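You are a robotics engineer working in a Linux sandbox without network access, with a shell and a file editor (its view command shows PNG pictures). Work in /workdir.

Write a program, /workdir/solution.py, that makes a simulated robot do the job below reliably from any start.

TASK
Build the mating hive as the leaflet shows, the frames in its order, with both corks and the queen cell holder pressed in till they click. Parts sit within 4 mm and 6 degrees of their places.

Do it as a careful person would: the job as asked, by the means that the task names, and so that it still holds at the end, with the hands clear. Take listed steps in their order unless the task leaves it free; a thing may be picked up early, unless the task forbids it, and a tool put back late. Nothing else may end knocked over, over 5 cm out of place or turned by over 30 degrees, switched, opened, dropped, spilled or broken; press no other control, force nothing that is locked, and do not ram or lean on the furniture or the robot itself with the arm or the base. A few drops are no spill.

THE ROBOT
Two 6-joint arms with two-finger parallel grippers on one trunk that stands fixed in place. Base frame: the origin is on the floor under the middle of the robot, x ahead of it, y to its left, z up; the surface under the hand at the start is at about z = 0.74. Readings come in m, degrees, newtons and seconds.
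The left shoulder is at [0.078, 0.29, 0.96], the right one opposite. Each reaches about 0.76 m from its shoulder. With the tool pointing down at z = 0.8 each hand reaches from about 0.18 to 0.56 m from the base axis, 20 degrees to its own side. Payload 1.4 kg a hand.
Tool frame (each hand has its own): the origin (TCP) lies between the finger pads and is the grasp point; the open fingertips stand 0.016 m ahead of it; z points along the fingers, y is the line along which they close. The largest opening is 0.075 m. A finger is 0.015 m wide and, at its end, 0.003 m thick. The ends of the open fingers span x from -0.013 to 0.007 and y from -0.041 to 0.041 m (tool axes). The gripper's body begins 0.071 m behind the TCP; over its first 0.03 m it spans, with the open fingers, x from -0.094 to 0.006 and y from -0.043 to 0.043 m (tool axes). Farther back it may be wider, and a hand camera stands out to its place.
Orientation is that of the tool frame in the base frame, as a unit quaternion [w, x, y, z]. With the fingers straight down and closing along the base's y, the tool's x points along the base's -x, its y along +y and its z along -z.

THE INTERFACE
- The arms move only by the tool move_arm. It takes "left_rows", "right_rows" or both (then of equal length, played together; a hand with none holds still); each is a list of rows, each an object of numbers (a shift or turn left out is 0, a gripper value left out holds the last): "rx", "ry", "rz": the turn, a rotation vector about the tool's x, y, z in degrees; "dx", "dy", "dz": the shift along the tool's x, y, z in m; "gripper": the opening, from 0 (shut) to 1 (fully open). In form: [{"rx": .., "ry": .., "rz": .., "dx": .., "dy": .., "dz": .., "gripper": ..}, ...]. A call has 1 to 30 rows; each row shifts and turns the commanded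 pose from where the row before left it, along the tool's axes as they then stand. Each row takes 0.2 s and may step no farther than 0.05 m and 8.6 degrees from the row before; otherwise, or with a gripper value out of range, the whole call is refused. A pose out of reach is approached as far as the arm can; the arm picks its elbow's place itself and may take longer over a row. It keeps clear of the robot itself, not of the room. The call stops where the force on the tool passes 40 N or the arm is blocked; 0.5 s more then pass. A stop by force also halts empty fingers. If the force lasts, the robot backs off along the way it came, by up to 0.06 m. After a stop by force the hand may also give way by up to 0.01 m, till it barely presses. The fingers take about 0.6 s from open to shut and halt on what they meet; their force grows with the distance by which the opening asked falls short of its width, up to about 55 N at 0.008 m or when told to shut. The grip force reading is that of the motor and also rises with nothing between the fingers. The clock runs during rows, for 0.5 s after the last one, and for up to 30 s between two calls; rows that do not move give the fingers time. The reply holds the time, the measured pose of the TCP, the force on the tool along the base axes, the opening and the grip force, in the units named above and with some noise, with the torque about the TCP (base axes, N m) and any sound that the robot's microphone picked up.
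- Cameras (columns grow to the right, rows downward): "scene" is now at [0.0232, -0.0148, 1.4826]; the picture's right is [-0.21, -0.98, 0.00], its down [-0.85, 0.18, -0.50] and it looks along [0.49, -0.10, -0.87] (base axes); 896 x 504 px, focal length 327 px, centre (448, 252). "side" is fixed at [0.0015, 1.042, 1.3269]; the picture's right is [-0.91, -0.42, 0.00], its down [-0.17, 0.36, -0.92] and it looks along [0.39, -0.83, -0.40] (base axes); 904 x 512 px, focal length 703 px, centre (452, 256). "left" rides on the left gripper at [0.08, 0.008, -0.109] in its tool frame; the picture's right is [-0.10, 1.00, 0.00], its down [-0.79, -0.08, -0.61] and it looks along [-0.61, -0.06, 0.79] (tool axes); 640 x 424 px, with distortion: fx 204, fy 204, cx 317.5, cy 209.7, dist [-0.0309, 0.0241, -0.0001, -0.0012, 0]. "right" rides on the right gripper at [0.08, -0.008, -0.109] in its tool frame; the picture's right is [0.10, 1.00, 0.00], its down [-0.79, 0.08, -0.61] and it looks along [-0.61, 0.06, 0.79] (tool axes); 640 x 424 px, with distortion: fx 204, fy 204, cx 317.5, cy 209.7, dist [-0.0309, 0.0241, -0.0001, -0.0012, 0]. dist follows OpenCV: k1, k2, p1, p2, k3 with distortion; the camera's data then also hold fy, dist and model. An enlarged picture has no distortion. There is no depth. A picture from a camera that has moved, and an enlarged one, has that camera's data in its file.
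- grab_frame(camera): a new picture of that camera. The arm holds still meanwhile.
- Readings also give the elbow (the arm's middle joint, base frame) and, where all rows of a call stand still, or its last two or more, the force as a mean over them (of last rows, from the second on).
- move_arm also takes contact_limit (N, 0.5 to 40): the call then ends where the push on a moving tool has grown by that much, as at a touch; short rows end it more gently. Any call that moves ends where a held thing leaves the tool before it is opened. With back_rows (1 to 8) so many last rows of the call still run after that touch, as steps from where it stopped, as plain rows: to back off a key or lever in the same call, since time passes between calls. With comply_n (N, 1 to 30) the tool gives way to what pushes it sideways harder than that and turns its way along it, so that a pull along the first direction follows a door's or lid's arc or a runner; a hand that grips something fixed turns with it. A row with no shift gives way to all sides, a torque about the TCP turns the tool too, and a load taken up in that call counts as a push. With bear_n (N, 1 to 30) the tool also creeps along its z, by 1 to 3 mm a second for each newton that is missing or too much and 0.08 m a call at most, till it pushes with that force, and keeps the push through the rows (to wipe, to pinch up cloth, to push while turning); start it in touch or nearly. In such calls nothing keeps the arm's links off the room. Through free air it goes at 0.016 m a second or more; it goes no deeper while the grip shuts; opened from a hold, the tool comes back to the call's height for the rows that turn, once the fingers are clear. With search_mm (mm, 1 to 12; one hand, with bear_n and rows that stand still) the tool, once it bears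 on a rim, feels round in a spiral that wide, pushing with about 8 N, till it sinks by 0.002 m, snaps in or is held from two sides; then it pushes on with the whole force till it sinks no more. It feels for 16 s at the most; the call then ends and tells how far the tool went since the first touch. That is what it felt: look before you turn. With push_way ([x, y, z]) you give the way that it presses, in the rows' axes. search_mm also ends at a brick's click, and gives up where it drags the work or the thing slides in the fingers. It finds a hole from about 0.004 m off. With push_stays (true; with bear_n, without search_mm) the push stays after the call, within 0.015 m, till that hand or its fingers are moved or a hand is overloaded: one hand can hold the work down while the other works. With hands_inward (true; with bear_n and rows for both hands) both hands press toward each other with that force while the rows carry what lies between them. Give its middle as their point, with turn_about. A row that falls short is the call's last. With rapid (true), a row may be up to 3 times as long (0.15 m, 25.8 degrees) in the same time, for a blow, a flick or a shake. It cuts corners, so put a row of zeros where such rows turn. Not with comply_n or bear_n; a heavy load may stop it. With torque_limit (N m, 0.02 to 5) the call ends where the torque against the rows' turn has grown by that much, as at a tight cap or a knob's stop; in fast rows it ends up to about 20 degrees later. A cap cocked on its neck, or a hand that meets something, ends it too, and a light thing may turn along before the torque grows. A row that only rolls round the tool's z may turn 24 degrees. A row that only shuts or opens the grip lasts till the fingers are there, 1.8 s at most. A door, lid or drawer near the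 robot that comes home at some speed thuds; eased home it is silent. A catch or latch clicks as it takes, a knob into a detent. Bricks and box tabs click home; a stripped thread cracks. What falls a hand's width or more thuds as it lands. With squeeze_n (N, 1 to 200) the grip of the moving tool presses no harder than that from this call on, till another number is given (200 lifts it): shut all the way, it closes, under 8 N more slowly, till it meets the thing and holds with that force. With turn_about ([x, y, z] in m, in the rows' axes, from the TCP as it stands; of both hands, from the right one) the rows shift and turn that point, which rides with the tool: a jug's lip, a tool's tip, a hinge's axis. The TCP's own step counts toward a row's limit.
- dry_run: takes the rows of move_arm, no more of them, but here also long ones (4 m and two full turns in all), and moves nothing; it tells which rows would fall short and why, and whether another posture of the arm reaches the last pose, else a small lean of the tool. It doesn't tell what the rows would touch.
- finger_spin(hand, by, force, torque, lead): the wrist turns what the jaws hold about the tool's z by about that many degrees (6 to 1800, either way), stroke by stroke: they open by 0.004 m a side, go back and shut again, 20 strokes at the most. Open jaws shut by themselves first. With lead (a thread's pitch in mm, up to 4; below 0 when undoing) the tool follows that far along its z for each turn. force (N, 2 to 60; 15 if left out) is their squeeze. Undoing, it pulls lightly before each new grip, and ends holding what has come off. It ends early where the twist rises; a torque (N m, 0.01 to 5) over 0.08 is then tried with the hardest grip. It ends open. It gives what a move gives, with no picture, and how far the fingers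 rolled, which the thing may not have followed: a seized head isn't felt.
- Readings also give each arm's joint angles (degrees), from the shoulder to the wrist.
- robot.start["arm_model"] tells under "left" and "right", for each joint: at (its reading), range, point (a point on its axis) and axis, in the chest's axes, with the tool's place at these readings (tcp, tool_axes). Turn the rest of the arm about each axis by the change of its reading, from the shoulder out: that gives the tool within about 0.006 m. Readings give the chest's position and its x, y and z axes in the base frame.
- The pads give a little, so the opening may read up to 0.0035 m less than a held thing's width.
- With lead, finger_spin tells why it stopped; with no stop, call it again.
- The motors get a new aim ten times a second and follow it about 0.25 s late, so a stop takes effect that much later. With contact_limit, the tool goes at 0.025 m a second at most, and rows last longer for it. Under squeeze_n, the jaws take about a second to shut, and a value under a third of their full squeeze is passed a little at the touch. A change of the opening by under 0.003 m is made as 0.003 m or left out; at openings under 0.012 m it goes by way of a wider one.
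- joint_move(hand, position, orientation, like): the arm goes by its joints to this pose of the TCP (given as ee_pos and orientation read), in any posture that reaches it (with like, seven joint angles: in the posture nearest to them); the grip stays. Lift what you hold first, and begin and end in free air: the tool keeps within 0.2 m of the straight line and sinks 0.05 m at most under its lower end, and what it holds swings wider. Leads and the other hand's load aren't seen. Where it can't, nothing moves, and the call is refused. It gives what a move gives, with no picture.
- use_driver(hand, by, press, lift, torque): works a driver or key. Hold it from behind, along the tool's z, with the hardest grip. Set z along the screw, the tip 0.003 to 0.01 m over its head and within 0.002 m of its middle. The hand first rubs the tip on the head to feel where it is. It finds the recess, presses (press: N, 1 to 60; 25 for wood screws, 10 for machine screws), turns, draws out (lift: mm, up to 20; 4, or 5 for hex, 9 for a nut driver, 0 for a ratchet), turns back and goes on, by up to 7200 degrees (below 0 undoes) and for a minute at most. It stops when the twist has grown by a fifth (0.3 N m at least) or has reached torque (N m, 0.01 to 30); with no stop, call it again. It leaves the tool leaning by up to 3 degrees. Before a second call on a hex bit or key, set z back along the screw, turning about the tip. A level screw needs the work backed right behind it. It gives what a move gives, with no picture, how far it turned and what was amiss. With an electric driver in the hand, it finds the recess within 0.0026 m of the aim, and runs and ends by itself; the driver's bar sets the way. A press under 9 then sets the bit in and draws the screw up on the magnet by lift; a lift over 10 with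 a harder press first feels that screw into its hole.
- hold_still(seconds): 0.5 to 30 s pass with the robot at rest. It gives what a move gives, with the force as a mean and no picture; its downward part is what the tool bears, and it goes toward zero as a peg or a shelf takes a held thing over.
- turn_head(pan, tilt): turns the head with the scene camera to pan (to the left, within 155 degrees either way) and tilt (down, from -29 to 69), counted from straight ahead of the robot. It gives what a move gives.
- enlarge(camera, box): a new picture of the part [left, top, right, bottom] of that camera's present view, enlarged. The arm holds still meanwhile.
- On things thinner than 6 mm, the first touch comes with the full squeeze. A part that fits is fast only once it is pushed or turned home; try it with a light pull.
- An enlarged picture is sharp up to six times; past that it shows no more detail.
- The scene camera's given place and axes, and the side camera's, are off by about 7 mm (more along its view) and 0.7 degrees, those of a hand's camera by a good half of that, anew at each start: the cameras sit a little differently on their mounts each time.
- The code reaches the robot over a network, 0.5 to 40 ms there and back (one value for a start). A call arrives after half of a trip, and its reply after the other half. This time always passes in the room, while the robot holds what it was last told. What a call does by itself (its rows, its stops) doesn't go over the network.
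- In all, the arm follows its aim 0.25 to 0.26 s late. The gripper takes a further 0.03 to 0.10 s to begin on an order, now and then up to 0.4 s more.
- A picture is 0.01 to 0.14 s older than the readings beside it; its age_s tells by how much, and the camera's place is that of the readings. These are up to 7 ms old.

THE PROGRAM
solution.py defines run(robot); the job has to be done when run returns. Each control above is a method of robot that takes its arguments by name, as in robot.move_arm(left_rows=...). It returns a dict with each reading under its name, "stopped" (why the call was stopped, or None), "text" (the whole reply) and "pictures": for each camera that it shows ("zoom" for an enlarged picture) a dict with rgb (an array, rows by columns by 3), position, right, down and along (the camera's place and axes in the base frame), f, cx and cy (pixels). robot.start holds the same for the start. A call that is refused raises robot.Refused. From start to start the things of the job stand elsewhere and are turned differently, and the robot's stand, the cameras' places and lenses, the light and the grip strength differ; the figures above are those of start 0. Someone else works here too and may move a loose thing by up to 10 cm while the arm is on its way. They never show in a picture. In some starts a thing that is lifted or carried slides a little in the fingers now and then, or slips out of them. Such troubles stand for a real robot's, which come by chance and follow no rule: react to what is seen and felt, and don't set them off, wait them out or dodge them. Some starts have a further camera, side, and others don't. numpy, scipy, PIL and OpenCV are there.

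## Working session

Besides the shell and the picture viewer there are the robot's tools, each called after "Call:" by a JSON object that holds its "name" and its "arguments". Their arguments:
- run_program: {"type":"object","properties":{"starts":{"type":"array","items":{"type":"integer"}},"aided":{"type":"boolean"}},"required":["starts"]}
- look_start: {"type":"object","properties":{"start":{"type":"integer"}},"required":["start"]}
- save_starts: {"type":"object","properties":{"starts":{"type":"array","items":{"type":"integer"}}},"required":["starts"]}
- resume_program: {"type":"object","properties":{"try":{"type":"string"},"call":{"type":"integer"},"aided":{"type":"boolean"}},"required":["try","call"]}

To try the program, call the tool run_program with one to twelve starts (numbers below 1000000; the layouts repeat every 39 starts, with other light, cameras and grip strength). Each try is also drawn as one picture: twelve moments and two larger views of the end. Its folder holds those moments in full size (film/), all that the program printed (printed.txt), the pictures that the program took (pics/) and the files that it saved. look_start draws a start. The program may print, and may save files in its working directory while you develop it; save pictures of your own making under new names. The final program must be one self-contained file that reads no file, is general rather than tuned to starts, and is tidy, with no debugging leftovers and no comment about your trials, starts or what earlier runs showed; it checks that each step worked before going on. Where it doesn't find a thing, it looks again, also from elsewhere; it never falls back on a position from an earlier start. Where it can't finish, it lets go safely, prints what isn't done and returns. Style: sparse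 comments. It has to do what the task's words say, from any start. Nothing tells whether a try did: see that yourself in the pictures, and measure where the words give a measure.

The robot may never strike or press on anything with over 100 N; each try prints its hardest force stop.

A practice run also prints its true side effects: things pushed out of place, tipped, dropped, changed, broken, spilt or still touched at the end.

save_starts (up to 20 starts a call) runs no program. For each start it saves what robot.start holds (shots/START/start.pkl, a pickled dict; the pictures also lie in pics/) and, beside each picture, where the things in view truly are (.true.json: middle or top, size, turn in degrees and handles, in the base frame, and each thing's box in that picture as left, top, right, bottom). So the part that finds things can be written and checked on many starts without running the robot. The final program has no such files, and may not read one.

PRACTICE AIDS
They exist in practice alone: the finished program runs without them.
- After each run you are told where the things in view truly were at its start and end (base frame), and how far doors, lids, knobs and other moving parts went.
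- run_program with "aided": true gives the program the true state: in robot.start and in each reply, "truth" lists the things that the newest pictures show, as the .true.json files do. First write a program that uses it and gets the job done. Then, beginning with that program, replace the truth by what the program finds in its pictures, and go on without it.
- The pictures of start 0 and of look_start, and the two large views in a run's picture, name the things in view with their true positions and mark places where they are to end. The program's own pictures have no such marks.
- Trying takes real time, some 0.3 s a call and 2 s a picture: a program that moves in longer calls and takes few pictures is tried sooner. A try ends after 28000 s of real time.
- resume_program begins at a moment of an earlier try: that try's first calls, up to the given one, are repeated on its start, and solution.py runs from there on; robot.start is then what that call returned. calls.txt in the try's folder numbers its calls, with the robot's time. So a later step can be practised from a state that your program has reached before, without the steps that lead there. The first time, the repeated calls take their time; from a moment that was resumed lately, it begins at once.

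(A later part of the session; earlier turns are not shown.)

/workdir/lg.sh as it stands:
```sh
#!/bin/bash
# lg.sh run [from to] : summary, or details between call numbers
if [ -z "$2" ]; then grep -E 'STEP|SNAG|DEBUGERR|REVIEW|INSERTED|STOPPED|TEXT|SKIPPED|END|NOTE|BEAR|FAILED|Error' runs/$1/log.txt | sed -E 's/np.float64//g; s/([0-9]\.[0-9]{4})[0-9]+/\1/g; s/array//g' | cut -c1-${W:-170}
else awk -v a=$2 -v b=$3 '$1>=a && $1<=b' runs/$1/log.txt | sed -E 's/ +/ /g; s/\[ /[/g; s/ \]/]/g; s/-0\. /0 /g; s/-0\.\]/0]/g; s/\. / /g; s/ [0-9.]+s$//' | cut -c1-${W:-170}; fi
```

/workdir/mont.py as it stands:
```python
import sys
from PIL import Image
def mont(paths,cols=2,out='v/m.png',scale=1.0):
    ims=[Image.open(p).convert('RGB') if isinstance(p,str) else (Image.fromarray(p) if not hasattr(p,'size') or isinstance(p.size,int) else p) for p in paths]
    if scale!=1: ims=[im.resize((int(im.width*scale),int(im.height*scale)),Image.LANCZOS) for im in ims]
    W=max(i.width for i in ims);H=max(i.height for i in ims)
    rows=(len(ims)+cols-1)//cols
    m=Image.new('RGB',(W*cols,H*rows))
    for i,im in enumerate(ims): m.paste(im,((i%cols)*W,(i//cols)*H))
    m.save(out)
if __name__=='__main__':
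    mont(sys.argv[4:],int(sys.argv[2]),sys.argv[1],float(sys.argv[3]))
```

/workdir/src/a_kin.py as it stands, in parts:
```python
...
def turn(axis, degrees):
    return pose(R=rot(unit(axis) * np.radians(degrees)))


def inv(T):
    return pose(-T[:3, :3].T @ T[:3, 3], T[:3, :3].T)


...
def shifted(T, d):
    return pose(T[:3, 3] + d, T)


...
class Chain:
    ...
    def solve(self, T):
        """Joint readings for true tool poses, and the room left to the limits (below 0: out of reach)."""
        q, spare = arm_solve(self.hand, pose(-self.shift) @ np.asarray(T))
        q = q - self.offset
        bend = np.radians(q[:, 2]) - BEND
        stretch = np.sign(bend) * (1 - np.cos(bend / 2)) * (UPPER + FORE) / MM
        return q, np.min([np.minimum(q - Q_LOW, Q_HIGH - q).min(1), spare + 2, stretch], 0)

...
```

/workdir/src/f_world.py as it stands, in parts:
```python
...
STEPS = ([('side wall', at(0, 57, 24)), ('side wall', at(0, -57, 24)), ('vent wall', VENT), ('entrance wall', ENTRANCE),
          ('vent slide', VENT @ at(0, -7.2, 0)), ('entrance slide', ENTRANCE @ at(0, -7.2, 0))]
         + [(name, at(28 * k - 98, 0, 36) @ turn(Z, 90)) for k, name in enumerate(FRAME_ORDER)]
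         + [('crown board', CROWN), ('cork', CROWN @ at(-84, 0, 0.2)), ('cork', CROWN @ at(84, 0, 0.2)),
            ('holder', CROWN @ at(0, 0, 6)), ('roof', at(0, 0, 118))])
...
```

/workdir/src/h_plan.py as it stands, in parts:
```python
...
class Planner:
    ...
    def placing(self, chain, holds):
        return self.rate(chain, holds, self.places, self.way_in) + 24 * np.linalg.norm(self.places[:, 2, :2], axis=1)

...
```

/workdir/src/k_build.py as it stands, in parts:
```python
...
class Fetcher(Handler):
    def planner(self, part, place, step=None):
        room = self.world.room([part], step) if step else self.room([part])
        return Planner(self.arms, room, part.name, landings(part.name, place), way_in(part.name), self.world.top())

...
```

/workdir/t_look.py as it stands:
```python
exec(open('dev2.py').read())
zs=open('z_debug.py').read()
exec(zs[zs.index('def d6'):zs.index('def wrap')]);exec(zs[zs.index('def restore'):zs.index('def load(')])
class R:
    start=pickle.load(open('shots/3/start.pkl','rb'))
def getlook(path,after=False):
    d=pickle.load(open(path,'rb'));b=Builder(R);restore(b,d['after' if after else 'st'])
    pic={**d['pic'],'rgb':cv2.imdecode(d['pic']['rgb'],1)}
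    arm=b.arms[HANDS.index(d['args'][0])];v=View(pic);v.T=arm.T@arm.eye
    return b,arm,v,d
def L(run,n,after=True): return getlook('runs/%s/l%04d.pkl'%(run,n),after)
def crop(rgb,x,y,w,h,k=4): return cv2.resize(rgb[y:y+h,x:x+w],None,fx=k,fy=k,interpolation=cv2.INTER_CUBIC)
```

```bash
cd /workdir; for s in 31 27 29; do n=$(grep "PLAN roof right place" runs/019_start$s/log.txt | head -1| awk '{print $1}'); echo == $s; W=150 ./lg.sh 019_start$s $((n+9)) $((n+24)) | sed -E 's/hive 0.00\/0 \[0 0 0 0 0 0.\] \|//'; grep "T:crow" runs/019_start$s/log.txt | tail -2 | grep -o "T:crow[^]]*]"; grep END runs/019_start$s/log.txt; done; python3 mont.py /tmp/m.jpg 2 0.8 runs/019_start31/film/$(ls runs/019_start31/film | tail -1) runs/019_start25/film/$(ls runs/019_start25/film | tail -1); ls runs/019_start31/film
```

```text
== 31
1825 look r f362 arm[-0.3 -0.4 -0.4 0 0 -0.1] m0.95 | roof 0.97/316 [0.1 0.3 0 0 0 0.1] T:roof[3 -3 0.]
1826 glide r err [0.3 -0.2 3.1 -0.3 0.1 -0.1] F [-1.9 -0.4 2.2]
1827 look r f362 arm[0.5 0.8 0.4 0 -0.1 0.] m0.94 | roof 0.96/319 [0 -0.4 0 0 0 0] T:roof[3 -3 0.]
1828 glide r err [0.7 -0.2 2.9 -0.3 0 0] F [-0.7 0.3 0.]
1829 look r f362 arm[0 0.1 -0.1 0 0 0] m0.93 | roof 0.95/320 [0.1 -0.1 0 0 0 0] T:roof[3 -3 0.]
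1830 glide r err [0.5 -0.1 2.8 -0.3 -0.1 0] F [-0.8 -0.3 1.3]
1831 look r f362 arm[0 0 0 0 0 0.] m0.93 | roof 0.96/320 [0 0 0 0 0 0.] T:roof[3 -3 0.]
1832 grip r [30 22 17 0 0.] ->19.8
1833 glide r err [-2.4 1.5 -6.4 0.6 0.7 0.] F [-0.1 0.6 -4.3]
1834 look r f362 arm[0 0 0 0 0 0.] m0.94 | held 0.96/425 [0 0.3 0.6 0 -0.1 0.1] T:roof[4 -3 2.]
1837 go r [13 16 94 59 62 103.] qerr [-0.3 -1.4 2.7 -1.3 1 -0.4] sag [0.2 -1.6 -2.9 3 -0.7 -0.2]
1838 look r f363 arm[0 -1.7 -0.4 -0.1 -0.1 -0.2] m0.79 | hive 0.72/33 [-0.3 -0.5 0 0 0 0.9] | held 0.88/434 [-0.7 -0.1 -5.6 0.1 -1.7 0] T:roof[4 -2 0]
1838 SNAG the roof has slid in the fingers ['step', 'advance', 'insert', 'see', 'see_load']
1838 RECOVER
1839 look r f362 arm[-0.2 -0.2 -0.3 0 0 0.] m0.80 | hive 0.72/33 [0.4 -0.1 0 0 0 0.1] | held 0.88/435 [-0.1 0 0 0 0 0] T:roof[4 -2 0]
1839 PLAN roof right place 6.1 [3.5 0 69.1] y z [-0.5 0 -0.9] S [559.5 -91.1 868.3]
1840 go r [14 13 95 58 63 102.] qerr [0.2 0 0.2 0.1 -0.1 0.3] sag [0 -1.5 -3.1 2.9 -0.6 -0.5]
T:crow[ 5. -3. -0.]
T:crow[ 4. -2. -0.]
1879 END real 5614s [('hive', array([ 559.4, -104.5,  803.6])), ('roof', array([558.4, -91.3, 910.3]))]
== 27
 846 grip r [30 22 17 0 0.] ->19.7
 847 glide r err [-1.5 1.9 -6.7 0.5 0.5 0.] F [0.1 0 -2.8]
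 848 look r f370 arm[0 0 0 0 0 0.] m0.94 | held 0.96/443 [-0.7 0.1 2.6 -0.3 -0.2 -0.1] T:roof[-13 -11 2.]
 851 go r [14 6 101 69 76 102.] qerr [0.3 -0.2 2.7 -1.6 0.8 0.3] sag [-0.5 -1.4 -2.4 3.5 -2 -0.3]
 852 look r f292 arm[0.6 -0.5 0.8 -0.1 -0.1 -0.2] m0.78 | hive 0.84/34 [0.6 0.5 0.1 0 0 0] | held 0.85/398 [0 0.1 0 0.1 0 0] T:roof[-7 -13 0]
 853 go r [10 36 61 79 76 98.] qerr [0 -0.8 0.6 0 0.2 0.2] sag [-0.5 -0.5 -3.1 3.6 -2.2 -0.5]
 854 look r f370 arm[0.1 -0.9 -0.4 0 0.1 -0.2] m0.81 |  held 0.87/442 [0 -0.1 0.1 0 0 0] T:roof[-7 -16 -1.]
 855 glide r err [-0.4 -0.5 1 -0.2 0.2 -0.1] F [1.6 0.4 -0.9]
 856 glide r err [1.4 0.1 0.1 0.1 0.2 0.1] F [-1.8 -0.5 -2.6]
 857 look r f370 arm[-0.3 -1 0.6 -0.1 0 0] m0.84 |  held 0.87/442 [0 0 -0.1 0 0 0.] T:roof[-8 -17 0]
 859 look r f370 arm[0 0.1 0.8 0 -0.1 0.] m0.81 |  held 0.81/445 [0 0.1 -0.1 -0.4 2.7 -0.3] T:roof[-7 -17 0]
 860 glide r err [0.5 -0.7 -0.2 0 0.1 -0.2] F [1.3 -0.7 -1.6]
 861 look r f370 arm[-0.2 0.4 0.8 -0.2 -0.1 0.1] m0.84 |  held 0.85/446 [0 -0.1 0.1 -0.1 0.2 0.1] T:roof[-7 -17 2.]
T:crow[ -7. -12.  -0.]
T:crow[ -7. -11.  -0.]
 896 END real 3031s [('roof', array([ 482.5, -151. ,  894. ])), ('hive', array([ 482.3, -165. ,  804. ]))]
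== 29
 877 look r f210 arm[-0.7 -0.2 -1.5 0.1 0.2 0] m0.95 | roof 0.98/270 [-0.4 0.3 0.1 0 0 0] T:roof[12 9 0]
 878 glide r err [-0.5 0.4 -2.5 0.3 0.4 -0.1] F [6.1 -1.1 0.]
 879 look r f210 arm[0.1 0.3 0.1 0 0 0.] m0.95 | roof 0.97/272 [-0.5 -0.2 0 0 0 0] T:roof[12 9 0]
 880 grip r [30 22 17 0 0.] ->19.6
 881 glide r err [-6.2 1.1 -9.3 0.3 1.6 0.] F [0.4 -0.4 -4.5]
 882 look r f210 arm[0 0 0 0 0 0.] m0.91 | held 0.93/324 [-1 -0.1 0.2 0.1 -0.4 0] T:roof[12 9 1.]
 884 go r [20 13 93 52 49 -65.] qerr [-0.1 -0.9 2.7 -0.6 0.5 0] sag [-0.1 -1.6 -2.3 2.2 -0.7 0.4]
 885 look r f210 arm[0.6 -0.4 0 -0.1 -0.1 0] m0.91 | hive 0.53/18 [-0.3 0.2 0 0 0 -0.2] | held 0.97/323 [-0.5 0 0.8 0 0 0] T:roof[9 2 -1.]
 886 go r [14 49 41 74 47 -72.] qerr [0.1 -0.6 1.1 -0.3 0.2 0.2] sag [-0.1 -1 -3.4 2.5 -1 0.2]
 887 look r f210 arm[0.1 0 -0.5 -0.1 0 0.] m0.77 |  held 0.81/322 [-0.3 -0.1 -0.2 -0.1 -0.2 0.1] T:roof[9 5 0]
 888 glide r err [0.3 -1.1 0 -0.2 0 -0.1] F [4.6 0.9 0.]
 889 glide r err [2.2 -0.1 2.1 0.1 -0.2 -0.1] F [-3.2 -0.8 -2.9]
 890 look r f210 arm[0 0 0 0 0 0.] m0.80 |  held 0.82/322 [-0.1 0.1 0.1 0 0 0] T:roof[10 4 0.]
 891 glide r err [-0.2 0.9 1.3 0.1 -0.3 0.2] F [0.9 -1.1 -1.5]
 892 look r f210 arm[0 0 0 0 0 0.] m0.82 |  held 0.84/322 [-0.1 0 0.1 0 0 0] T:roof[9 5 -1.]
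T:crow[7. 8. 1.]
T:crow[8. 8. 1.]
 933 END real 3083s [('roof', array([550.4, -81.6, 893.5])), ('hive', array([550.4, -95.7, 803.5]))]
00_0s.png
01_97s.png
02_183s.png
03_379s.png
04_584s.png
05_1012s.png
06_1253s.png
07_1714s.png
08_2112s.png
09_2882s.png
10_3365s.png
11_3779s.png
```

```bash
cd /workdir; cat src/d_see.py; sed -n '/^class Chain/,$p' src/a_kin.py
```

```text
# ---------------------------------------------------------------- pictures

TABLE_Z = 0.74
BANDS = (7, 11, 17)
TONE = np.array([[0.25, 0.25, 0.25], [1.0, -1.0, 0.0], [0.4, 0.4, -0.8]], np.float32)


def tone(rgb):
    """Brightness and two colour axes, on a log scale."""
    return np.log(np.asarray(rgb, np.float32) + 25) @ TONE.T


class View:
    """A picture without distortion and the pose of its camera (x right, y down, z along)."""

    def __init__(self, pic):
        self.f, self.c = float(pic['f']), np.array([pic['cx'], pic['cy']], float) - 0.5
        self.rgb = np.ascontiguousarray(pic['rgb'], np.uint8)
        if pic.get('dist') is not None:
            K = np.array([[self.f, 0, self.c[0]], [0, self.f, self.c[1]], [0, 0, 1]])
            self.rgb = cv2.undistort(self.rgb, K, np.array(pic['dist'], float))
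        self.size = np.array(self.rgb.shape[1::-1])
        self.told = tool_pose(pic['position'], pic['along'], np.array(pic['down'], float))
        self.T, self.close = self.told, bool(self.told[2, 3] < 1.3)
        self.soft = cv2.GaussianBlur(self.rgb.astype(np.float32), (0, 0), 0.8)

    def pixels(self, local):
        return local[..., :2] / np.maximum(local[..., 2:], 1e-3) * self.f + self.c

    def project(self, pts):
        return self.pixels(carry(inv(self.T), pts))

    def rays(self, uv):
        uv = np.asarray(uv, float)
        return np.concatenate([(uv - self.c) / self.f, np.ones(uv.shape[:-1] + (1,))], -1)

    def on_level(self, uv, z):
        d = self.rays(uv) @ self.T[:3, :3].T
        return self.T[:3, 3] + d * ((z - self.T[2, 3]) / d[..., 2:])

    def inside(self, uv, rim=3):
        return np.all((uv >= rim) & (uv <= self.size - 1 - rim), -1)

    def cast(self, uv, things):
        """What the rays through these pixels meet first: depth, index of the thing, index of the paint, expected tone."""
        rays = self.rays(uv)
        depth, who = np.full(len(uv), np.inf), np.full(len(uv), -1)
        paint, up = np.zeros(len(uv), int), np.ones(len(uv))
        for k, thing in enumerate(things):
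            M = inv(self.T) @ thing.T
            shape = thing.shape
            local = carry(M, shape.corners)
            px = self.pixels(local)
            low, high = np.minimum.reduceat(px, shape.first[:-1]), np.maximum.reduceat(px, shape.first[:-1])
            ahead = np.maximum.reduceat(local[:, 2], shape.first[:-1]) > 0.01
            some = np.flatnonzero(np.all((uv >= px.min(0)) & (uv <= px.max(0)), 1))
            if not len(some):
                continue
            u, v = uv[some].T
            eye, dirs = inv(M)[:3, 3], rays[some] @ M[:3, :3]
            for j in np.flatnonzero(ahead & np.all((high >= 0) & (low <= self.size), 1)):
                pick = np.flatnonzero((u >= low[j, 0]) & (u <= high[j, 0]) & (v >= low[j, 1]) & (v <= high[j, 1]))
                if not len(pick):
                    continue
                solid = shape.solids[j]
                slope = dirs[pick] @ solid.planes[:, :3].T
                t = -(solid.planes[:, :3] @ eye + solid.planes[:, 3]) / np.where(slope == 0, 1e-12, slope)
                enter = np.where(slope < 0, t, -np.inf)
                face, near = enter.argmax(1), enter.max(1)
                hit = (near < np.where(slope >= 0, t, np.inf).min(1)) & (near > 0) & (near < depth[some[pick]])
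                i = some[pick[hit]]
                depth[i], who[i], paint[i] = near[hit], k, solid.paint
                up[i] = solid.planes[face[hit], :3] @ thing.T[2, :3]
        up = np.clip(up, -0.3, 1)[:, None]
        return depth, who, paint, TONES[paint, 0] * up + TONES[paint, 1] * (1 - up)


class Edges:
    """The visible edge points of some things in a view, and how well the picture fits them at each offset."""

    def __init__(self, view, things, hiders, reach, most):
        self.view = view
        rows = []
        for k, thing in enumerate(things):
            s, M = thing.shape, inv(view.T) @ thing.T
            sight = inv(M)[:3, 3] - s.pts
            f1, f2 = [np.sum(sight * n, 1) / np.linalg.norm(sight, axis=1) for n in (s.n1, s.n2)]
            local = carry(M, s.pts)
            uv = view.pixels(local)
            along = view.pixels(local + 0.1 * MM * s.dirs @ M[:3, :3].T) - uv
            pace = np.linalg.norm(along, axis=1) * 10 + 1e-9
            i = np.flatnonzero(np.where(s.smooth, f1 * f2 < 0, np.maximum(f1, f2) > 0.005) & (local[:, 2] > 0.02) & view.inside(uv, 4)
                               & (s.rank < pace / 2.5))
            rank = s.rank[i] / pace[i]
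            i = i[np.argsort(rank)[:most]]
            rows.append((np.full(len(i), k), i, local[i], uv[i], along[i] * 10 / pace[i, None]))
        who, index, local, uv, along = [np.concatenate(c) for c in zip(*rows)]
        normal = along[:, ::-1] * [-1, 1]
        n = len(uv)
        self.uv = uv
        if not n:
            return
        probes = np.vstack([uv] + [uv + s * d * normal for d in (1.6,) + BANDS * view.close for s in (-1, 1)])
        depth, hit, _, colour = view.cast(probes, list(things) + list(hiders))
        depth, hit, colour = depth.reshape(-1, n), hit.reshape(-1, n), colour.reshape(-1, n, 3)
        step = colour[2] - colour[1]
        size = np.linalg.norm(step, axis=1)
        jump = np.abs(np.minimum(depth[1], 9) - np.minimum(depth[2], 9)) > 0.008
        clear = (depth[0] > local[:, 2] - 0.6 * MM) & np.all((depth[1:3] > local[:, 2] - 0.01) | (hit[1:3] == who), 0)
        same = (hit[3:].reshape(-1, 2, n) == hit[1:3]) & (hit[1:3] >= 0) & (np.abs(colour[3:].reshape(-1, 2, n, 3) - colour[1:3]).max(-1) < 0.01)
        ahead = view.rays(uv) @ view.T[2, :3] < -0.1
        blind = view.close & np.any(hit[1:3] < 0, 0) & ~(ahead & np.all(np.abs(view.on_level(uv, TABLE_Z)[:, :2] - (0.45, -0.2)) < (0.3, 0.6), 1))
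        if view.close:
            clear &= ~np.any(hit[3:5] != hit[1:3], 0) | (hit[1] != hit[2]) | (size > 0.3)
        keep = clear & ((size > 0.06) | jump) & (carry(view.T, local)[:, 2] > TABLE_Z - 0.02)
        self.who, self.index, self.local = who[keep], index[keep], local[keep]
        self.uv, self.normal, self.along = uv[keep], normal[keep], along[keep]
        self.step, self.flat = (step * ~blind[:, None])[keep], np.cumprod(same, 0).sum(0)[:, keep]
        self.trust = np.clip(size / 0.25 + 0.6 * jump * view.close, 0.3, 1)[keep]
        self.reach = int(reach)
        if len(self.uv):
            self.measure()
            if view.close:
                self.trust *= self.balance() * np.array([0.4 if t.base in things else 1 for t in things])[self.who]

    def balance(self):
        """Weights that give a thing's edges the same say in each direction, however few run that way."""
        way = (np.arctan2(*self.normal.T) / np.pi * 12 + 12.5).astype(int) % 12
        count = np.zeros((self.who.max() + 1, 12))
        np.add.at(count, (self.who, way), self.trust / np.bincount(self.who, self.trust)[self.who])
        weight = 1 / ndimage.convolve1d(count, [0.6, 1, 0.6], mode='wrap').clip(0.1)
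        return weight[self.who, way] / np.sum(weight * count, 1)[self.who]

    def measure(self):
        t = np.arange(-self.reach - 3, self.reach + 4, dtype=np.float32)
        line = (self.uv[:, None] + t[:, None] * self.normal[:, None]).astype(np.float32)
        strip = 0
        for s in (-1.5, 0, 1.5):
            m = line + (s * self.along[:, None]).astype(np.float32)
            strip = strip + cv2.remap(self.view.soft, m[..., 0], m[..., 1], cv2.INTER_LINEAR, borderMode=cv2.BORDER_REPLICATE) / 3
        shade = tone(strip)
        self.slope = np.linalg.norm(strip[:, 4:-2] - strip[:, 2:-4], axis=2)
        step = shade[:, 5:-1] - shade[:, 1:-5]
        size = np.linalg.norm(step, axis=2)
        want = self.step[:, None] + X * np.clip(step[..., :1] - self.step[:, None, :1], -0.25, 0.25) * self.view.close
        agree = np.sum(step * want, 2) / (size * np.linalg.norm(want, axis=2) + 1e-6)
        want = np.linalg.norm(self.step, axis=1)[:, None]
        agree = np.where(want > 0.06, 0.08 + 0.92 * np.clip(agree + 0.1, 0, 1) ** 2, 0.7)
        peak = self.slope >= ndimage.maximum_filter1d(self.slope, 3, axis=1)
        peak[:, [0, -1]] = False
        half = 0.03 + 0.25 * want
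        clutter = np.zeros(self.slope.shape, np.float32)
        for k, band in enumerate(BANDS):
            for s, flat in zip((-1, 1), self.flat):
                kernel = (s * np.arange(-band, band + 1) > 3) & (np.abs(np.arange(-band, band + 1)) < band - 1)
                clutter = np.maximum(clutter, cv2.dilate(self.slope, kernel[None].astype(np.uint8)) * (flat == k + 1)[:, None])
        self.score = peak * agree * size ** 2 / (size ** 2 + half ** 2) * self.slope / (self.slope + 5) / (1 + (clutter / (0.6 * self.slope + 6)) ** 2)

    def pull(self):
        """How far each point moves across its edge (pixels) per metre that it shifts in the room."""
        z = self.local[:, 2:]
        g = np.hstack([self.normal, -np.sum(self.normal * self.local[:, :2], 1, keepdims=True) / z]) * self.view.f / z
        return g @ self.view.T[:3, :3].T

    def match(self, offset, width):
        """The best edge near the given offsets: its offset and score."""
        t = np.arange(-self.reach, self.reach + 1)
        rows = np.arange(len(offset))
        k = np.clip((self.score / (1 + ((t - offset[:, None]) / width) ** 2)).argmax(1), 1, len(t) - 2)
        a, b, c = [self.slope[rows, k + d] for d in (-1, 0, 1)]
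        return t[k] + np.clip((a - c) / np.minimum(2 * (a - 2 * b + c), -1e-6), -0.6, 0.6), self.score[rows, k]


def leeway(mm, degrees, axes=None):
    """The ways (shift, turn) in which a pose may be off, as columns of one standard deviation."""
    R = np.eye(3) if axes is None else axes[:3, :3]
    sigma = np.r_[np.broadcast_to(mm, 3) * MM, np.radians(np.broadcast_to(degrees, 3))]
    return (np.kron(np.eye(2), R) * sigma)[:, sigma > 0]


def motion(twist, pivot):
    R = rot(twist[3:])
    return pose(pivot + twist[:3] - R @ pivot, R)


class Unknown:
    """Things, or cameras, that are off by one common rigid motion about a pivot."""

    def __init__(self, members, pivot, ways):
        self.members, self.pivot, self.ways = list(members), np.array(pivot, float), ways
        self.start = [m.T for m in members]
        self.x, self.doubt = np.zeros(ways.shape[1]), ways @ ways.T

    def leave(self, member):
        kept = [(m, T) for m, T in zip(self.members, self.start) if m is not member]
        self.members, self.start = [m for m, _ in kept], [T for _, T in kept]

    def set(self, x):
        self.x = x
        M = motion(self.ways @ x, self.pivot)
        for m, T in zip(self.members, self.start):
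            m.T = M @ T

    def effect(self, edges, things):
        g, pts = edges.pull(), carry(edges.view.T, edges.local)
        J = np.hstack([g, np.cross(pts - self.pivot - self.ways[:3] @ self.x, g)]) @ self.ways
        if edges.view in self.members:
            return -J
        return J * np.isin(edges.who, [k for k, t in enumerate(things) if t in self.members])[:, None]


def hunt(sets, J, x, rng):
    """A wide search for the unknowns, on the edge scores at hand."""
    reach = max(e.reach for e in sets)
    score = np.vstack([np.pad(e.score * e.trust[:, None], ((0, 0), (reach - e.reach,) * 2)) for e in sets]).astype(np.float32)
    rows = np.arange(len(score))[:, None] * (2 * reach + 1)
    strength, basis = np.linalg.eigh(J.T @ J / len(J))
    strength = np.sqrt(np.maximum(strength, 1e-9))
    tries = rng.standard_normal((len(x), 1500)) * rng.uniform(0.2, 1.4, 1500) - x[:, None]
    tries[:, 0] = 0
    width = max(1.5, reach / 5)
    while True:
        wide = cv2.GaussianBlur(cv2.dilate(score, np.ones((1, 2 * int(width / 2) + 1))), (0, 1), width / 2)
        wide -= 0.7 * wide.mean(1, keepdims=True)
        wide[:, [0, -1]] = 0
        k = np.clip(J.astype(np.float32) @ tries.astype(np.float32) + (reach + 0.5), 0, 2 * reach).astype(np.int32)
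        worth = wide.ravel()[k + rows].sum(0) / (len(J) + 25) - 0.002 * np.sum((tries + x[:, None]) ** 2, 0)
        best = tries[:, np.argsort(-worth)[:24]]
        if width < 1.2:
            return best[:, 0]
        spread = np.minimum(0.45 * width / strength, 0.5)[:, None]
        tries = np.tile(best, 25) + basis @ (spread * rng.standard_normal((len(x), 600)) * rng.uniform(0.2, 1, 600))
        tries[:, :24] = best
        width *= 0.75


def merit_of(shares):
    shares = np.array(list(shares.values())).reshape(-1, 2)
    return shares[:, 0] @ shares[:, 1] / (shares[:, 1].sum() + 8)


def fit(views, things, hiders, unknowns, most=500, wide=True, tries=1):
    """Moves the unknowns till the things' edges lie on the pictures' edges. Returns each thing's share of matched edge."""
    results, start = [], [u.x for u in unknowns]
    for seed in range(tries):
        for u, x in zip(unknowns, start):
            u.set(x)
        shares = descend(views, things, hiders, unknowns, most, wide and seed != 1, np.random.default_rng(seed))
        results.append((merit_of(shares) - 0.004 * sum(u.x @ u.x for u in unknowns), shares, [(u.x, u.doubt) for u in unknowns]))
        if results[-1][0] > 0.75:
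            break
    _, shares, states = max(results, key=lambda r: r[0])
    for u, (x, u.doubt) in zip(unknowns, states):
        u.set(x)
    return shares


def descend(views, things, hiders, unknowns, most, wide, rng):
    cuts = np.cumsum([len(u.x) for u in unknowns])[:-1]
    share = {t: (0.0, 0) for t in things}
    for stage in range(0 if wide else 1, 3 if things else 0):
        sets = [Edges(v, things, hiders, 6, most // 2 if stage == 0 else most) for v in views]
        sets = [e for e in sets if len(e.uv) > 4]
        if not sets:
            break
        Js = [np.hstack([u.effect(e, things) for u in unknowns]) for e in sets]
        J, x = np.vstack(Js), np.concatenate([u.x for u in unknowns])
        dx = np.zeros(len(x))
        if stage == 0:
            for e, Je in zip(sets, Js):
                e.reach = int(np.clip(2.5 * np.percentile(np.linalg.norm(Je, axis=1), 85), 6, 90))
                e.measure()
            dx = hunt(sets, J, x, rng)
        trust = np.concatenate([e.trust for e in sets])
        for width in (2.5, 1.8, 1.2, 1.0, 1.0):
            found, score = np.hstack([e.match(Je @ dx, 1.5 * width) for e, Je in zip(sets, Js)])
            miss = found - J @ dx
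            w = 0.6 * trust * score / (1 + (miss / width) ** 2) ** 2
            H = (J.T * w) @ J + np.eye(len(x))
            dx = dx + np.linalg.solve(H, J.T @ (w * miss) - x - dx)
        spread = np.linalg.inv(H)
        for u, i in zip(unknowns, np.split(np.arange(len(x)), cuts)):
            u.set((x + dx)[i])
            u.doubt = u.ways @ spread[np.ix_(i, i)] @ u.ways.T
        who = np.concatenate([e.who for e in sets])
        good = np.minimum(score / 0.4, 1) * (np.abs(found - J @ dx) < 1.6)
        share = {t: (np.sum((good * trust)[who == k]) / (np.sum(trust[who == k]) + 1e-6), int(np.sum(who == k)))
                 for k, t in enumerate(things)}
    return share


class Scene:
    """A view and all that stands in it."""

    def __init__(self, view, everything):
        self.view, self.everything = view, everything

    def match(self, things, unknowns, most=500, wide=True):
        return fit([self.view], things, [t for t in self.everything if t and t not in things], unknowns, most, wide, 3 if wide else 1)

    def seek(self, things, members, pivot, ways, most=500):
        """Fits within the usual leeway or, where that fits badly, within a wider one. Returns the unknown and its widening."""
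        usual, wide = Unknown(members, pivot, ways), Unknown(members, pivot, 3 * ways)
        merit = merit_of(self.match(things, [usual], most))
        if merit < 0.45 and merit_of(self.match(things, [wide], most)) > max(merit + 0.15, 0.55):
            return wide, 3
        usual.set(usual.x)
        return usual, 1


def mosaic(pics):
    """One picture made of enlarged tiles of the same camera."""
    f = pics[0]['f']
    boxes = np.array([np.array([-p['cx'], -p['cy'], p['rgb'].shape[1] - p['cx'], p['rgb'].shape[0] - p['cy']]) * f / p['f'] for p in pics])
    low, high = np.ceil(boxes[:, :2].min(0)), np.floor(boxes[:, 2:].max(0))
    size = tuple(int(v) for v in high - low)
    rgb = np.zeros(size[::-1] + (3,), np.uint8)
    for p, box in zip(pics, boxes):
        k = f / p['f']
        M = np.column_stack([k * np.eye(2), box[:2] - low + (k - 1) / 2])
        cv2.warpAffine(p['rgb'], M, size, rgb, cv2.INTER_CUBIC, cv2.BORDER_TRANSPARENT)
    return View({**pics[0], 'rgb': rgb, 'cx': -low[0], 'cy': -low[1]})
class Chain:
    """An arm's kinematics, with what pictures have shown of its errors: joint offsets, joint play, a shift and a drift."""

    SPREAD = np.repeat([2.2, 0.4, 0.008, 0.0015], [6, 6, 3, 3])
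    FADES = np.repeat([False, True, False, True], [6, 6, 3, 3])

    def __init__(self, hand):
        self.hand, self.mishaps = hand, collections.defaultdict(list)
        self.error, self.doubt = np.zeros(18), np.diag(self.SPREAD ** 2)

    @property
    def offset(self):
        return self.error[:6] + self.error[6:12]

    @property
    def shift(self):
        return self.error[12:15] + self.error[15:]

    def forward(self, q):
        """True tool poses and joint points for joint readings."""
        T, points, _ = arm_chain(self.hand, q + self.offset)
        T[:, :3, 3] += self.shift
        return T, points + self.shift

    def solve(self, T):
        """Joint readings for true tool poses, and the room left to the limits (below 0: out of reach)."""
        q, spare = arm_solve(self.hand, pose(-self.shift) @ np.asarray(T))
        q = q - self.offset
        bend = np.radians(q[:, 2]) - BEND
        stretch = np.sign(bend) * (1 - np.cos(bend / 2)) * (UPPER + FORE) / MM
        return q, np.min([np.minimum(q - Q_LOW, Q_HIGH - q).min(1), spare + 2, stretch], 0)

    def effect(self, q):
        """How the errors shift and turn the tool."""
        T, points, axes = [a[0] for a in arm_chain(self.hand, q + self.offset)]
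        J = np.radians(np.hstack([np.cross(axes, T[:3, 3] - points), axes]).T)
        return np.hstack([J, J, np.eye(6, 3), np.eye(6, 3)])

    def travel(self, degrees):
        keep = np.where(self.FADES, np.exp(-degrees / 60), 1)
        self.error = keep * self.error
        self.doubt = self.doubt * np.outer(keep, keep) + np.diag(self.SPREAD ** 2 * (1 - keep ** 2 + 0.04 * self.FADES))

    def ways(self, q):
        H = self.effect(q)
        return np.linalg.cholesky(H @ self.doubt @ H.T)

    def learn(self, q, T, doubt):
        """Takes in that the tool is truly at T, give or take doubt."""
        H = self.effect(q)
        K = self.doubt @ H.T @ np.linalg.inv(H @ self.doubt @ H.T)
        for _ in range(3):
            now = self.forward(q)[0][0]
            self.error = self.error + K @ np.r_[T[:3, 3] - now[:3, 3], rotvec(T @ inv(now))]
        self.doubt = self.doubt - K @ H @ self.doubt + K @ doubt @ K.T
```

```bash
cd /workdir; W=165 ./lg.sh 019_start31 800 853 | sed -E 's/T:[a-z]+\[[^]]*\]//g'
```

```text
 802 look r f244 arm[-0.8 2 -0.3 0 0 0.3] m0.71 | hive 0.72/58 [0.1 -0.4 0 0 0 0] | held 0.76/460 [-0.1 -0.1 0.1 -0.6 -1 0.3] 
 803 glide r err [1.8 0.3 3.1 0.1 -0.5 0.] F [4.5 4.4 4.7]
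 804 glide r err [0.3 -0.4 0.3 0.2 0 0.1] F [4.3 4.3 1.8]
 805 grip r [20 34.] ->33.6
 806 glide r err [1.9 -0.7 -1 0.1 0 0.4] F [0.7 0.3 -2.2]
 806 before confirm [2.4 0 -0.8 0.3 -0.5 0.1]
 807 look r f283 arm[0.9 -2 -0.5 0 0.1 -0.2] m0.77 | crown board 0.90/323 [0.7 0.4 0 -0.3 0.1 -0.1] 
 807 INSERTED 
 807 STEP 15 cork real 2749s clock 1825
 807 PLAN cork left place 2.0 [0 2 17.5] x z [0 -0.5 -0.9] S [553.3 -7 856.6]
 809 TEXT right hand out of reach, approached as far as the arm can: row 17 (row 17: the arm can't take that pose from this posture; short by 0.004 m and 0.0 degrees
 809 SNAG the right arm falls short ['advance', 'park', 'go', 'follow', 'play']
 809 RECOVER
 810 grip r [34.] ->33.6
 811 go r [-110 0 65 85 90 0.] qerr [1.4 1 -2.3 1.1 0.8 0.7] sag [-1.1 -0.5 0.1 0.4 -0.4 -0.9]
 818 NOTE search [] missing []
 818 REVIEW missing [] []
 818 PLAN cork left place 2.0 [0 2 17.5] x z [0 -0.5 -0.9] S [553.3 -7 856.6]
 819 grip l [40.] ->39.5
 821 go l [51 30 108 30 117 77.] qerr [0.2 -0.4 -0.3 0.8 0 0.2] sag [-0.3 0.3 0.3 -0.8 0.3 0.2]
 822 look l f513 arm[2.5 4 -1.9 0.2 -0.2 0.6] m0.88 | cork 0.65/121 [-0.3 0.2 0 0 -0.1 0.1]
 823 go l [51 31 108 29 117 77.] qerr [0 0.2 0.5 -0.6 0.6 0.3] sag [-0.3 0.1 -0.2 -0.2 -0.2 -0.1]
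 824 look l f516 arm[-1.1 -0.9 -0.5 0.1 0 -0.3] m0.88 | cork 0.59/124 [0.4 0.2 0.1 0 0 0.1]
 825 glide l err [0.9 -0.4 0.6 -0.1 -0.2 0.2] F [-1.9 1.5 1.4]
 826 look l f516 arm[0.6 0.5 0.6 0 -0.2 0.1] m0.86 | cork 0.42/131 [-0.6 -0.2 0 0 0 0.]
 827 grip l [32 26 21 0 0.] ->22.4
 828 glide l err [0.3 -0.9 -1.6 0.1 0.2 -0.1] F [1.4 -0.6 -1.7]
 829 look l f513 arm[0.8 1.4 -1.2 0.2 0.1 0.2] m0.84 | held 0.49/103 [-0.1 0 0.4 -0.2 2.1 -0.3]
 831 go l [31 58 35 57 77 -20.] qerr [-0.1 -0.3 1 -0.5 0 -0.1] sag [-0.3 0.4 -1.2 0.3 -0.3 0]
 832 look l f513 arm[-2 3.5 -2.8 0.4 0.2 0.3] m0.82 | crown board 0.89/209 [1.6 -0.1 0 -0.2 0 0.] | held 0.52/103 [-0.3 0 0 0 1.2 0] 
 833 glide l err [2.2 -1.2 2.4 -0.5 -0.3 0.1] F [-2.5 1.9 0.2]
 834 look l f516 arm[-3.2 0.3 -0.3 0.2 0.2 -0.2] m0.81 | crown board 0.89/196 [0.7 -0.2 -0.3 0 0.4 -0.2] | held 0.57/103 [-0.1 0 0.2 0.1 0 0.] 
 835 glide l err [-0.2 0.6 3 -0.3 -0.5 -0.2] F [-5.7 4.2 -0.3]
 836 look l f516 arm[-1.9 0.9 -0.5 0.1 0.1 -0.1] m0.78 | crown board 0.89/185 [0.6 -0.1 -0.2 0.2 0.2 0] | held 0.57/103 [0 0 -0.1 -0.1 0.2 -0.1] 
 837 STOPPED stopped in row 6 (left hand): the force on the tool passed its limit at 40 N (the readings are from after the stop); the commanded pose is now the measu
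 837 SNAG stopped in row 6 (left hand): the force on the tool passed its limit at 40 N (the readings are from after the stop); the commanded pose is now the measured
 837 RECOVER
 838 look l f516 arm[-1 1.1 -2.9 0.2 0.2 0] m0.76 | hive 0.46/88 [1.1 -2.4 -0.2 0 0 -0.2] | held 0.56/103 [-0.1 0 0.2 0 -0.1 0.2] BAD vent slide 0.02/56
 838 PLAN cork left place 4.1 [0 2 17.5] x z [0 -0.5 -0.9] S [557.4 -9.1 855.9]
 839 go l [33 69 14 66 91 9.] qerr [-0.1 -4.5 9.8 -5 0.4 -0.2] sag [0 -0.6 1.1 -0.2 -0.4 0.2]
 840 look l f516 arm[-2.3 1.3 -2.5 0.1 0.3 -0.3] m0.58 | crown board 0.82/289 [-0.1 0 0.1 0.1 -0.1 -0.1] | held 0.56/103 [0 0 -0.1 0 0.2 -0.3]  BAD hi
 841 STOPPED stopped in row 3 (left hand): the force on the tool passed its limit at 40 N (the readings are from after the stop); the commanded pose is now the measu
 841 SNAG stopped in row 3 (left hand): the force on the tool passed its limit at 40 N (the readings are from after the stop); the commanded pose is now the measured
 841 RECOVER
 842 glide l err [-2.1 1.7 1 -0.2 -0.4 0] F [-5.5 2.9 -1.3]
 843 look l f516 arm[1.3 -1 1.8 -0.3 -0.4 0.] m0.61 | hive 0.43/105 [-1 0.8 0 0 0 0.] | held 0.59/103 [0.1 0 -0.1 0.1 0.1 0.2] BAD vent slide 0.02/86
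 843 PLAN cork left place 4.0 [0 2 17.5] x z [0 -0.5 -0.9] S [556.4 -8.3 856.2]
 844 STOPPED stopped in row 16 (left hand): the force on the tool passed its limit at 40 N (the readings are from after the stop); the commanded pose is now the meas
 844 SNAG stopped in row 16 (left hand): the force on the tool passed its limit at 40 N (the readings are from after the stop); the commanded pose is now the measure
 844 RECOVER
 845 look l f516 arm[-0.7 0 0.4 0.1 -0.1 -0.1] m0.57 | hive 0.31/103 [1.2 -0.7 0 0 0 0.] | held 0.56/103 [-0.1 0 0 -0.1 0.2 -0.2] BAD vent slide 0.09/128
 845 PLAN cork left place 4.0 [0 2 17.5] x z [0 -0.5 -0.9] S [557.5 -9 856.1]
 846 go l [33 69 14 67 92 9.] qerr [-0.1 -5.9 11.3 -6 -0.2 0.2] sag [0 0.7 -0.7 0.9 -0.2 0.]
 847 look l f516 arm[-0.1 0 -1.4 0 0 0] m0.62 | crown board 0.80/268 [0.2 -0.1 0.1 -0.3 -0.3 0] | held 0.58/103 [0.1 0 0 0 -0.2 0.]  BAD vent slide 0.
 848 glide l err [-1.3 -0.1 -3 0.1 0.5 -0.1] F [3.3 -1.9 0.4]
 849 look l f516 arm[-0.1 1.2 -1 0.1 0.1 0] m0.57 | crown board 0.80/254 [0 -0.1 0.1 0.1 0 0.1] | held 0.59/104 [-0.3 0 0.2 0 0.4 0]  BAD vent slide 0
 850 STOPPED stopped in row 3 (left hand): the force on the tool passed its limit at 40 N (the readings are from after the stop); the commanded pose is now the measu
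 850 SNAG stopped in row 3 (left hand): the force on the tool passed its limit at 40 N (the readings are from after the stop); the commanded pose is now the measured
 850 RECOVER
 851 glide l err [-6.2 3.8 -4.2 0.5 0.9 0] F [6 -3.2 0.8]
 852 look l f516 arm[0.6 -0.6 0.3 0 0 0] m0.58 | hive 0.44/105 [-1.6 1.3 0.2 0 0 0.1] | held 0.63/104 [0 0 0.1 0.1 -0.2 0.1] BAD vent slide 0.23/141
 852 PLAN cork left place 3.9 [0 2 17.5] x z [0 -0.5 -0.9] S [555.7 -8 856.2]
 853 go l [33 65 21 63 92 9.] qerr [0 -1.9 4.4 -1.8 0 -0.1] sag [0 0.1 -0.7 0.3 0 0.1]
```

```bash
cd /workdir; sed -n '/^HANDS/,/^class Chain/p' src/a_kin.py; cat > t_h4.py <<'E'
exec(open('t_look.py').read())
np.set_printoptions(precision=1,suppress=True,linewidth=200)
b,arm,v,d=L('019_start31',838)
w=b.world;part=arm.load;parent=w['crown board']
local=inv(dict(STEPS)['crown board'])@STEPS[15][1]
if parent.T[:3,0]@w['hive'].T[:3,0]<0: local=turn(Z,180)@local
pl=b.planner(part,parent.T@local)
c=pl.placing(arm,arm.hold[None])[0]
for S,k in zip(pl.places,c):
    q,sp=arm.solve(np.array([shifted(S,h*Z)@arm.G for h in (0,0.014,0.031)]));print(k,q[:,2],sp,q[0])
E
python3 t_h4.py; W=165 ./lg.sh 019_start31 853 912 | sed -E 's/T:[a-z]+\[[^]]*\]//g' | grep -v look | head -50
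```

```text
HANDS = ('left', 'right')
SIDE = {'left': 1.0, 'right': -1.0}
RNG = np.random.default_rng(0)


# ---------------------------------------------------------------- poses

def unit(v):
    v = np.asarray(v, float)
    return v / max(np.linalg.norm(v), 1e-12)


def rot(vec):
    return cv2.Rodrigues(np.asarray(vec, float).reshape(3, 1))[0]


def rotvec(R):
    return Rotation.from_matrix(R[:3, :3]).as_rotvec()


def pose(p=(0, 0, 0), R=None):
    T = np.eye(4)
    T[:3, 3] = p
    if R is not None:
        T[:3, :3] = R[:3, :3]
    return T


def at(x=0.0, y=0.0, z=0.0):
    """A shift given in millimetres."""
    return pose((x * MM, y * MM, z * MM))


def turn(axis, degrees):
    return pose(R=rot(unit(axis) * np.radians(degrees)))


def inv(T):
    return pose(-T[:3, :3].T @ T[:3, 3], T[:3, :3].T)


def carry(T, pts):
    return np.asarray(pts) @ T[:3, :3].T + T[:3, 3]


def shifted(T, d):
    return pose(T[:3, 3] + d, T)


def yaw_of(T):
    return np.degrees(np.arctan2(T[1, 0], T[0, 0]))


def gap(A, B):
    """Distance (m) and angle (degrees) between two poses."""
    c = (np.sum(A[:3, :3] * B[:3, :3]) - 1) / 2
    return np.linalg.norm(A[:3, 3] - B[:3, 3]), np.degrees(np.arccos(np.clip(c, -1, 1)))


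def blend(A, B, s):
    return pose(A[:3, 3] * (1 - s) + B[:3, 3] * s, A[:3, :3] @ rot(s * rotvec(inv(A) @ B)))


def tool_pose(p, z, y):
    z = unit(z)
    y = unit(y - z * np.dot(y, z))
    return pose(p, np.column_stack([np.cross(y, z), y, z]))


# ---------------------------------------------------------------- arms

UPPER, FORE, BEND, LINK = 0.264, 0.25224, np.radians(13.76), 0.074
WRIST = np.array([0.044, 0.0, 0.1663])
SHOULDER_Z = 0.96
Q_LOW = np.array([-148.0, -88, 2, -88, 2, -118])
Q_HIGH = np.array([173.0, 118, 175, 88, 178, 118])


def arm_base(hand):
    return np.array([0.06, 0.3 * SIDE[hand], SHOULDER_Z])


def arm_chain(hand, q):
    """Tool poses and the joints' points and axes for joint angles q (n by 6, degrees)."""
    a = np.radians(np.atleast_2d(q))
    m = SIDE[hand]
    az = -m * a[:, 0]
    e = np.stack([np.cos(az), np.sin(az), 0 * az], 1)
    s = np.stack([-np.sin(az), np.cos(az), 0 * az], 1)

    def lean(t):
        return e * np.sin(t)[:, None] + Z * np.cos(t)[:, None]

    shoulder = arm_base(hand) + 0.02 * e
    elbow = shoulder + UPPER * lean(a[:, 1])
    pitch = elbow + FORE * lean(a[:, 1] + a[:, 2] - BEND)
    link = lean(a[:, 1] + a[:, 2] + a[:, 3])
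    wrist = pitch + LINK * link
    swing = (m * (a[:, 4] - np.pi / 2))[:, None]
    z = link * np.cos(swing) + s * np.sin(swing)
    y0 = s * np.cos(swing) - link * np.sin(swing)
    x0 = np.cross(y0, z)
    roll = (-m * a[:, 5])[:, None]
    x = x0 * np.cos(roll) + y0 * np.sin(roll)
    T = np.tile(np.eye(4), (len(a), 1, 1))
    T[:, :3, 0], T[:, :3, 1], T[:, :3, 2] = x, np.cross(z, x), z
    T[:, :3, 3] = wrist + T[:, :3, :3] @ WRIST
    points = np.stack([arm_base(hand) + 0 * e, shoulder, elbow, pitch, wrist, wrist], 1)
    axes = np.stack([-m * Z + 0 * e, s, s, s, -m * x0, -m * z], 1)
    return T, points, axes


def arm_solve(hand, T):
    """Joint angles for tool poses T (n by 4 by 4), and the reach that is left (mm)."""
    T = np.asarray(T).reshape(-1, 4, 4)
    m = SIDE[hand]
    w = T[:, :3, 3] - T[:, :3, :3] @ WRIST - arm_base(hand)
    az = np.arctan2(w[:, 1], w[:, 0])
    e = np.stack([np.cos(az), np.sin(az), 0 * az], 1)
    s = np.stack([-np.sin(az), np.cos(az), 0 * az], 1)
    z = T[:, :3, 2]
    swing = np.arcsin(np.clip(np.sum(z * s, 1), -1, 1))
    total = np.arctan2(np.sum(z * e, 1), z[:, 2]) % (2 * np.pi)
    link = e * np.sin(total)[:, None] + Z * np.cos(total)[:, None]
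    r = np.hypot(w[:, 0], w[:, 1]) - 0.02 - LINK * np.sin(total)
    h = w[:, 2] - LINK * np.cos(total)
    span = np.hypot(r, h)
    bend = np.arccos(np.clip((span ** 2 - UPPER ** 2 - FORE ** 2) / (2 * UPPER * FORE), -1, 1))
    q2 = np.arctan2(r, h) - np.arctan2(FORE * np.sin(bend), UPPER + FORE * np.cos(bend))
    y0 = s * np.cos(swing)[:, None] - link * np.sin(swing)[:, None]
    x = T[:, :3, 0]
    roll = np.arctan2(np.sum(x * y0, 1), np.sum(x * np.cross(y0, z), 1))
    q = np.degrees(np.stack([-m * az, q2, bend + BEND, total - q2 - bend - BEND, m * swing + np.pi / 2, -m * roll], 1))
    return q, (UPPER + FORE - span) / MM


class Chain:
inf [14.1 14.1 14.1] [-122.7 -126.4 -131.2] [  30.4   74.4   14.1  110.4   75.  -146.3]
inf [14.1 14.1 14.1] [ -98.4 -102.3 -107.4] [  29.1   73.5   14.1  102.    65.7 -117.5]
inf [14.1 14.1 14.1] [-62.8 -67.  -72.5] [ 28.6  72.2  14.1  89.1  62.1 -85. ]
inf [14.1 14.1 14.1] [-26.  -30.4 -36.2] [ 29.2  71.3  14.1  75.6  66.3 -51.4]
4.913315259365957 [14.1 14.1 14.1] [ -0.6  -5.2 -11.1] [ 30.7  70.8  14.1  66.5  77.1 -20.3]
3.226419887062667 [28.7 14.1 14.1] [ 4.4  0.  -4.4] [32.8 63.6 28.7 56.6 91.2  8.8]
inf [14.1 14.1 14.1] [ -6.9 -11.4 -17.3] [ 34.8  70.9  14.1  68.7 104.8  38.2]
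inf [14.1 14.1 14.1] [-36.9 -41.3 -47. ] [ 36.1  71.5  14.1  79.5 113.8  70.1]
inf [14.1 14.1 14.1] [-74.7 -78.8 -84.2] [ 36.3  72.6  14.1  93.3 115.6 103.6]
inf [14.1 14.1 14.1] [-107.4 -111.2 -116.2] [ 35.5  73.8  14.1 105.  110.  135. ]
inf [14.1 14.1 14.1] [-127.4 -131.  -135.8] [ 34.   74.6  14.1 111.9  99.6 162.6]
inf [14.1 14.1 14.1] [-132.6 -136.1 -140.8] [  32.2   74.8   14.1  113.6   87.1 -172.1]
 853 go l [33 65 21 63 92 9.] qerr [0 -1.9 4.4 -1.8 0 -0.1] sag [0 0.1 -0.7 0.3 0 0.1]
 855 glide l err [2.4 -2.3 3.6 -0.3 -0.6 0.1] F [-5.2 3.6 -0.9]
 857 glide l err [-2.8 2.5 -4.2 0.4 0.7 0.1] F [6.7 -4.5 1.3]
 861 glide l err [2.6 -1.8 4.2 -0.6 -0.7 -0.1] F [-6.4 3.6 -1.7]
 863 glide l err [-0.6 0.7 0 0.2 0.4 0.1] F [-3.9 1.7 -1.4]
 867 glide l err [-1.6 1.2 -4.3 0.3 0.3 0.1] F [4.8 -2.6 0.]
 872 glide l err [2 -1.7 3.2 -0.5 -0.5 0.] F [-5.1 2.6 -0.8]
 874 glide l err [0 0.1 0.8 -0.1 0 0] F [-6.7 3.8 -1.1]
 878 SNAG the cork does not go in ['<module>', 'run', 'step', 'advance', 'insert']
 878 RECOVER
 879 glide l err [-1.7 1.3 -3.3 0.5 0.8 0.1] F [8.8 -5.5 2.]
 880 PLAN cork left place 4.0 [0 2 17.5] x z [0 -0.5 -0.9] S [554.5 -7.9 856.1]
 881 go l [33 57 35 56 92 10.] qerr [0.1 0.9 -1.4 1.1 0.1 -0.2] sag [0 -0.7 1.2 -0.6 0 0.2]
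 883 glide l err [0.6 0.9 1.2 -0.1 -0.3 0.1] F [-4.7 3.3 -0.9]
 887 glide l err [-1.5 -1.3 -0.4 -0.2 0.1 -0.2] F [2.2 -0.4 1.5]
 891 glide l err [1.8 1.7 1.6 0 -0.1 0.4] F [-6.7 2.8 -2.3]
 896 glide l err [-0.5 -0.5 1 0 0.1 -0.1] F [-6.5 5.7 0.]
 897 grip l [26 40.] ->40.1
 898 glide l err [0.2 -0.9 -3.4 0.2 0.3 -0.1] F [-1.3 0.5 -1.7]
 898 before confirm [-0.5 -0.5 3.1 -0.2 -0.2 0]
 899 INSERTED 
 899 NOTE press cork [554.9 -7 868.9]
 900 go l [32 52 43 52 83 -6.] qerr [0.4 1.1 -2.1 1.4 0.6 0.5] sag [-0.2 -1.2 2.3 -1.3 -0.6 -0.4]
 901 grip l [0.] ->0.0
 903 glide l err [-2.3 3 -2.8 -0.1 0.6 -0.4] F [5.1 -3.1 0.9]
 905 glide l err [0.4 -1.8 0.6 -0.2 -0.2 -0.1] F [1.2 -1.2 -0.4]
 906 BEAR {'bear_n': 30, 'push_way': [0.5047971380726374, -0.001127600550076352, 0.8632372662893292]} ["left joints allow a turn about the tool's z of: [110.0, -120.
 906 bear moved [19.7 -16.6 -28.1 -3.7 -5.3 -0.3] F [-4.6 3 22.9] tool z [0.4 -0.4 -0.8] w 0.0
 907 glide l err [-3.3 2.5 -20.7 1.2 1.8 0.2] F [1.2 -1 -0.2]
 908 STEP 16 cork real 3202s clock 2082
 908 PLAN cork right place 2.1 [1.7 -1 17.5] y z [-0.4 0.2 -0.9] S [559.6 -175.2 856.3]
 910 TEXT left hand out of reach, approached as far as the arm can: row 21 (row 21: joint 4 at its end (1 is at the shoulder); short by 0.011 m and 2.0 degrees)
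 910 SNAG the left arm falls short ['advance', 'park', 'go', 'follow', 'play']
 910 RECOVER
 911 grip l [0.] ->0.0
 912 glide l err [0.5 0 -1.2 -0.8 0 0.3] F [0.1 1.5 2.4]
```

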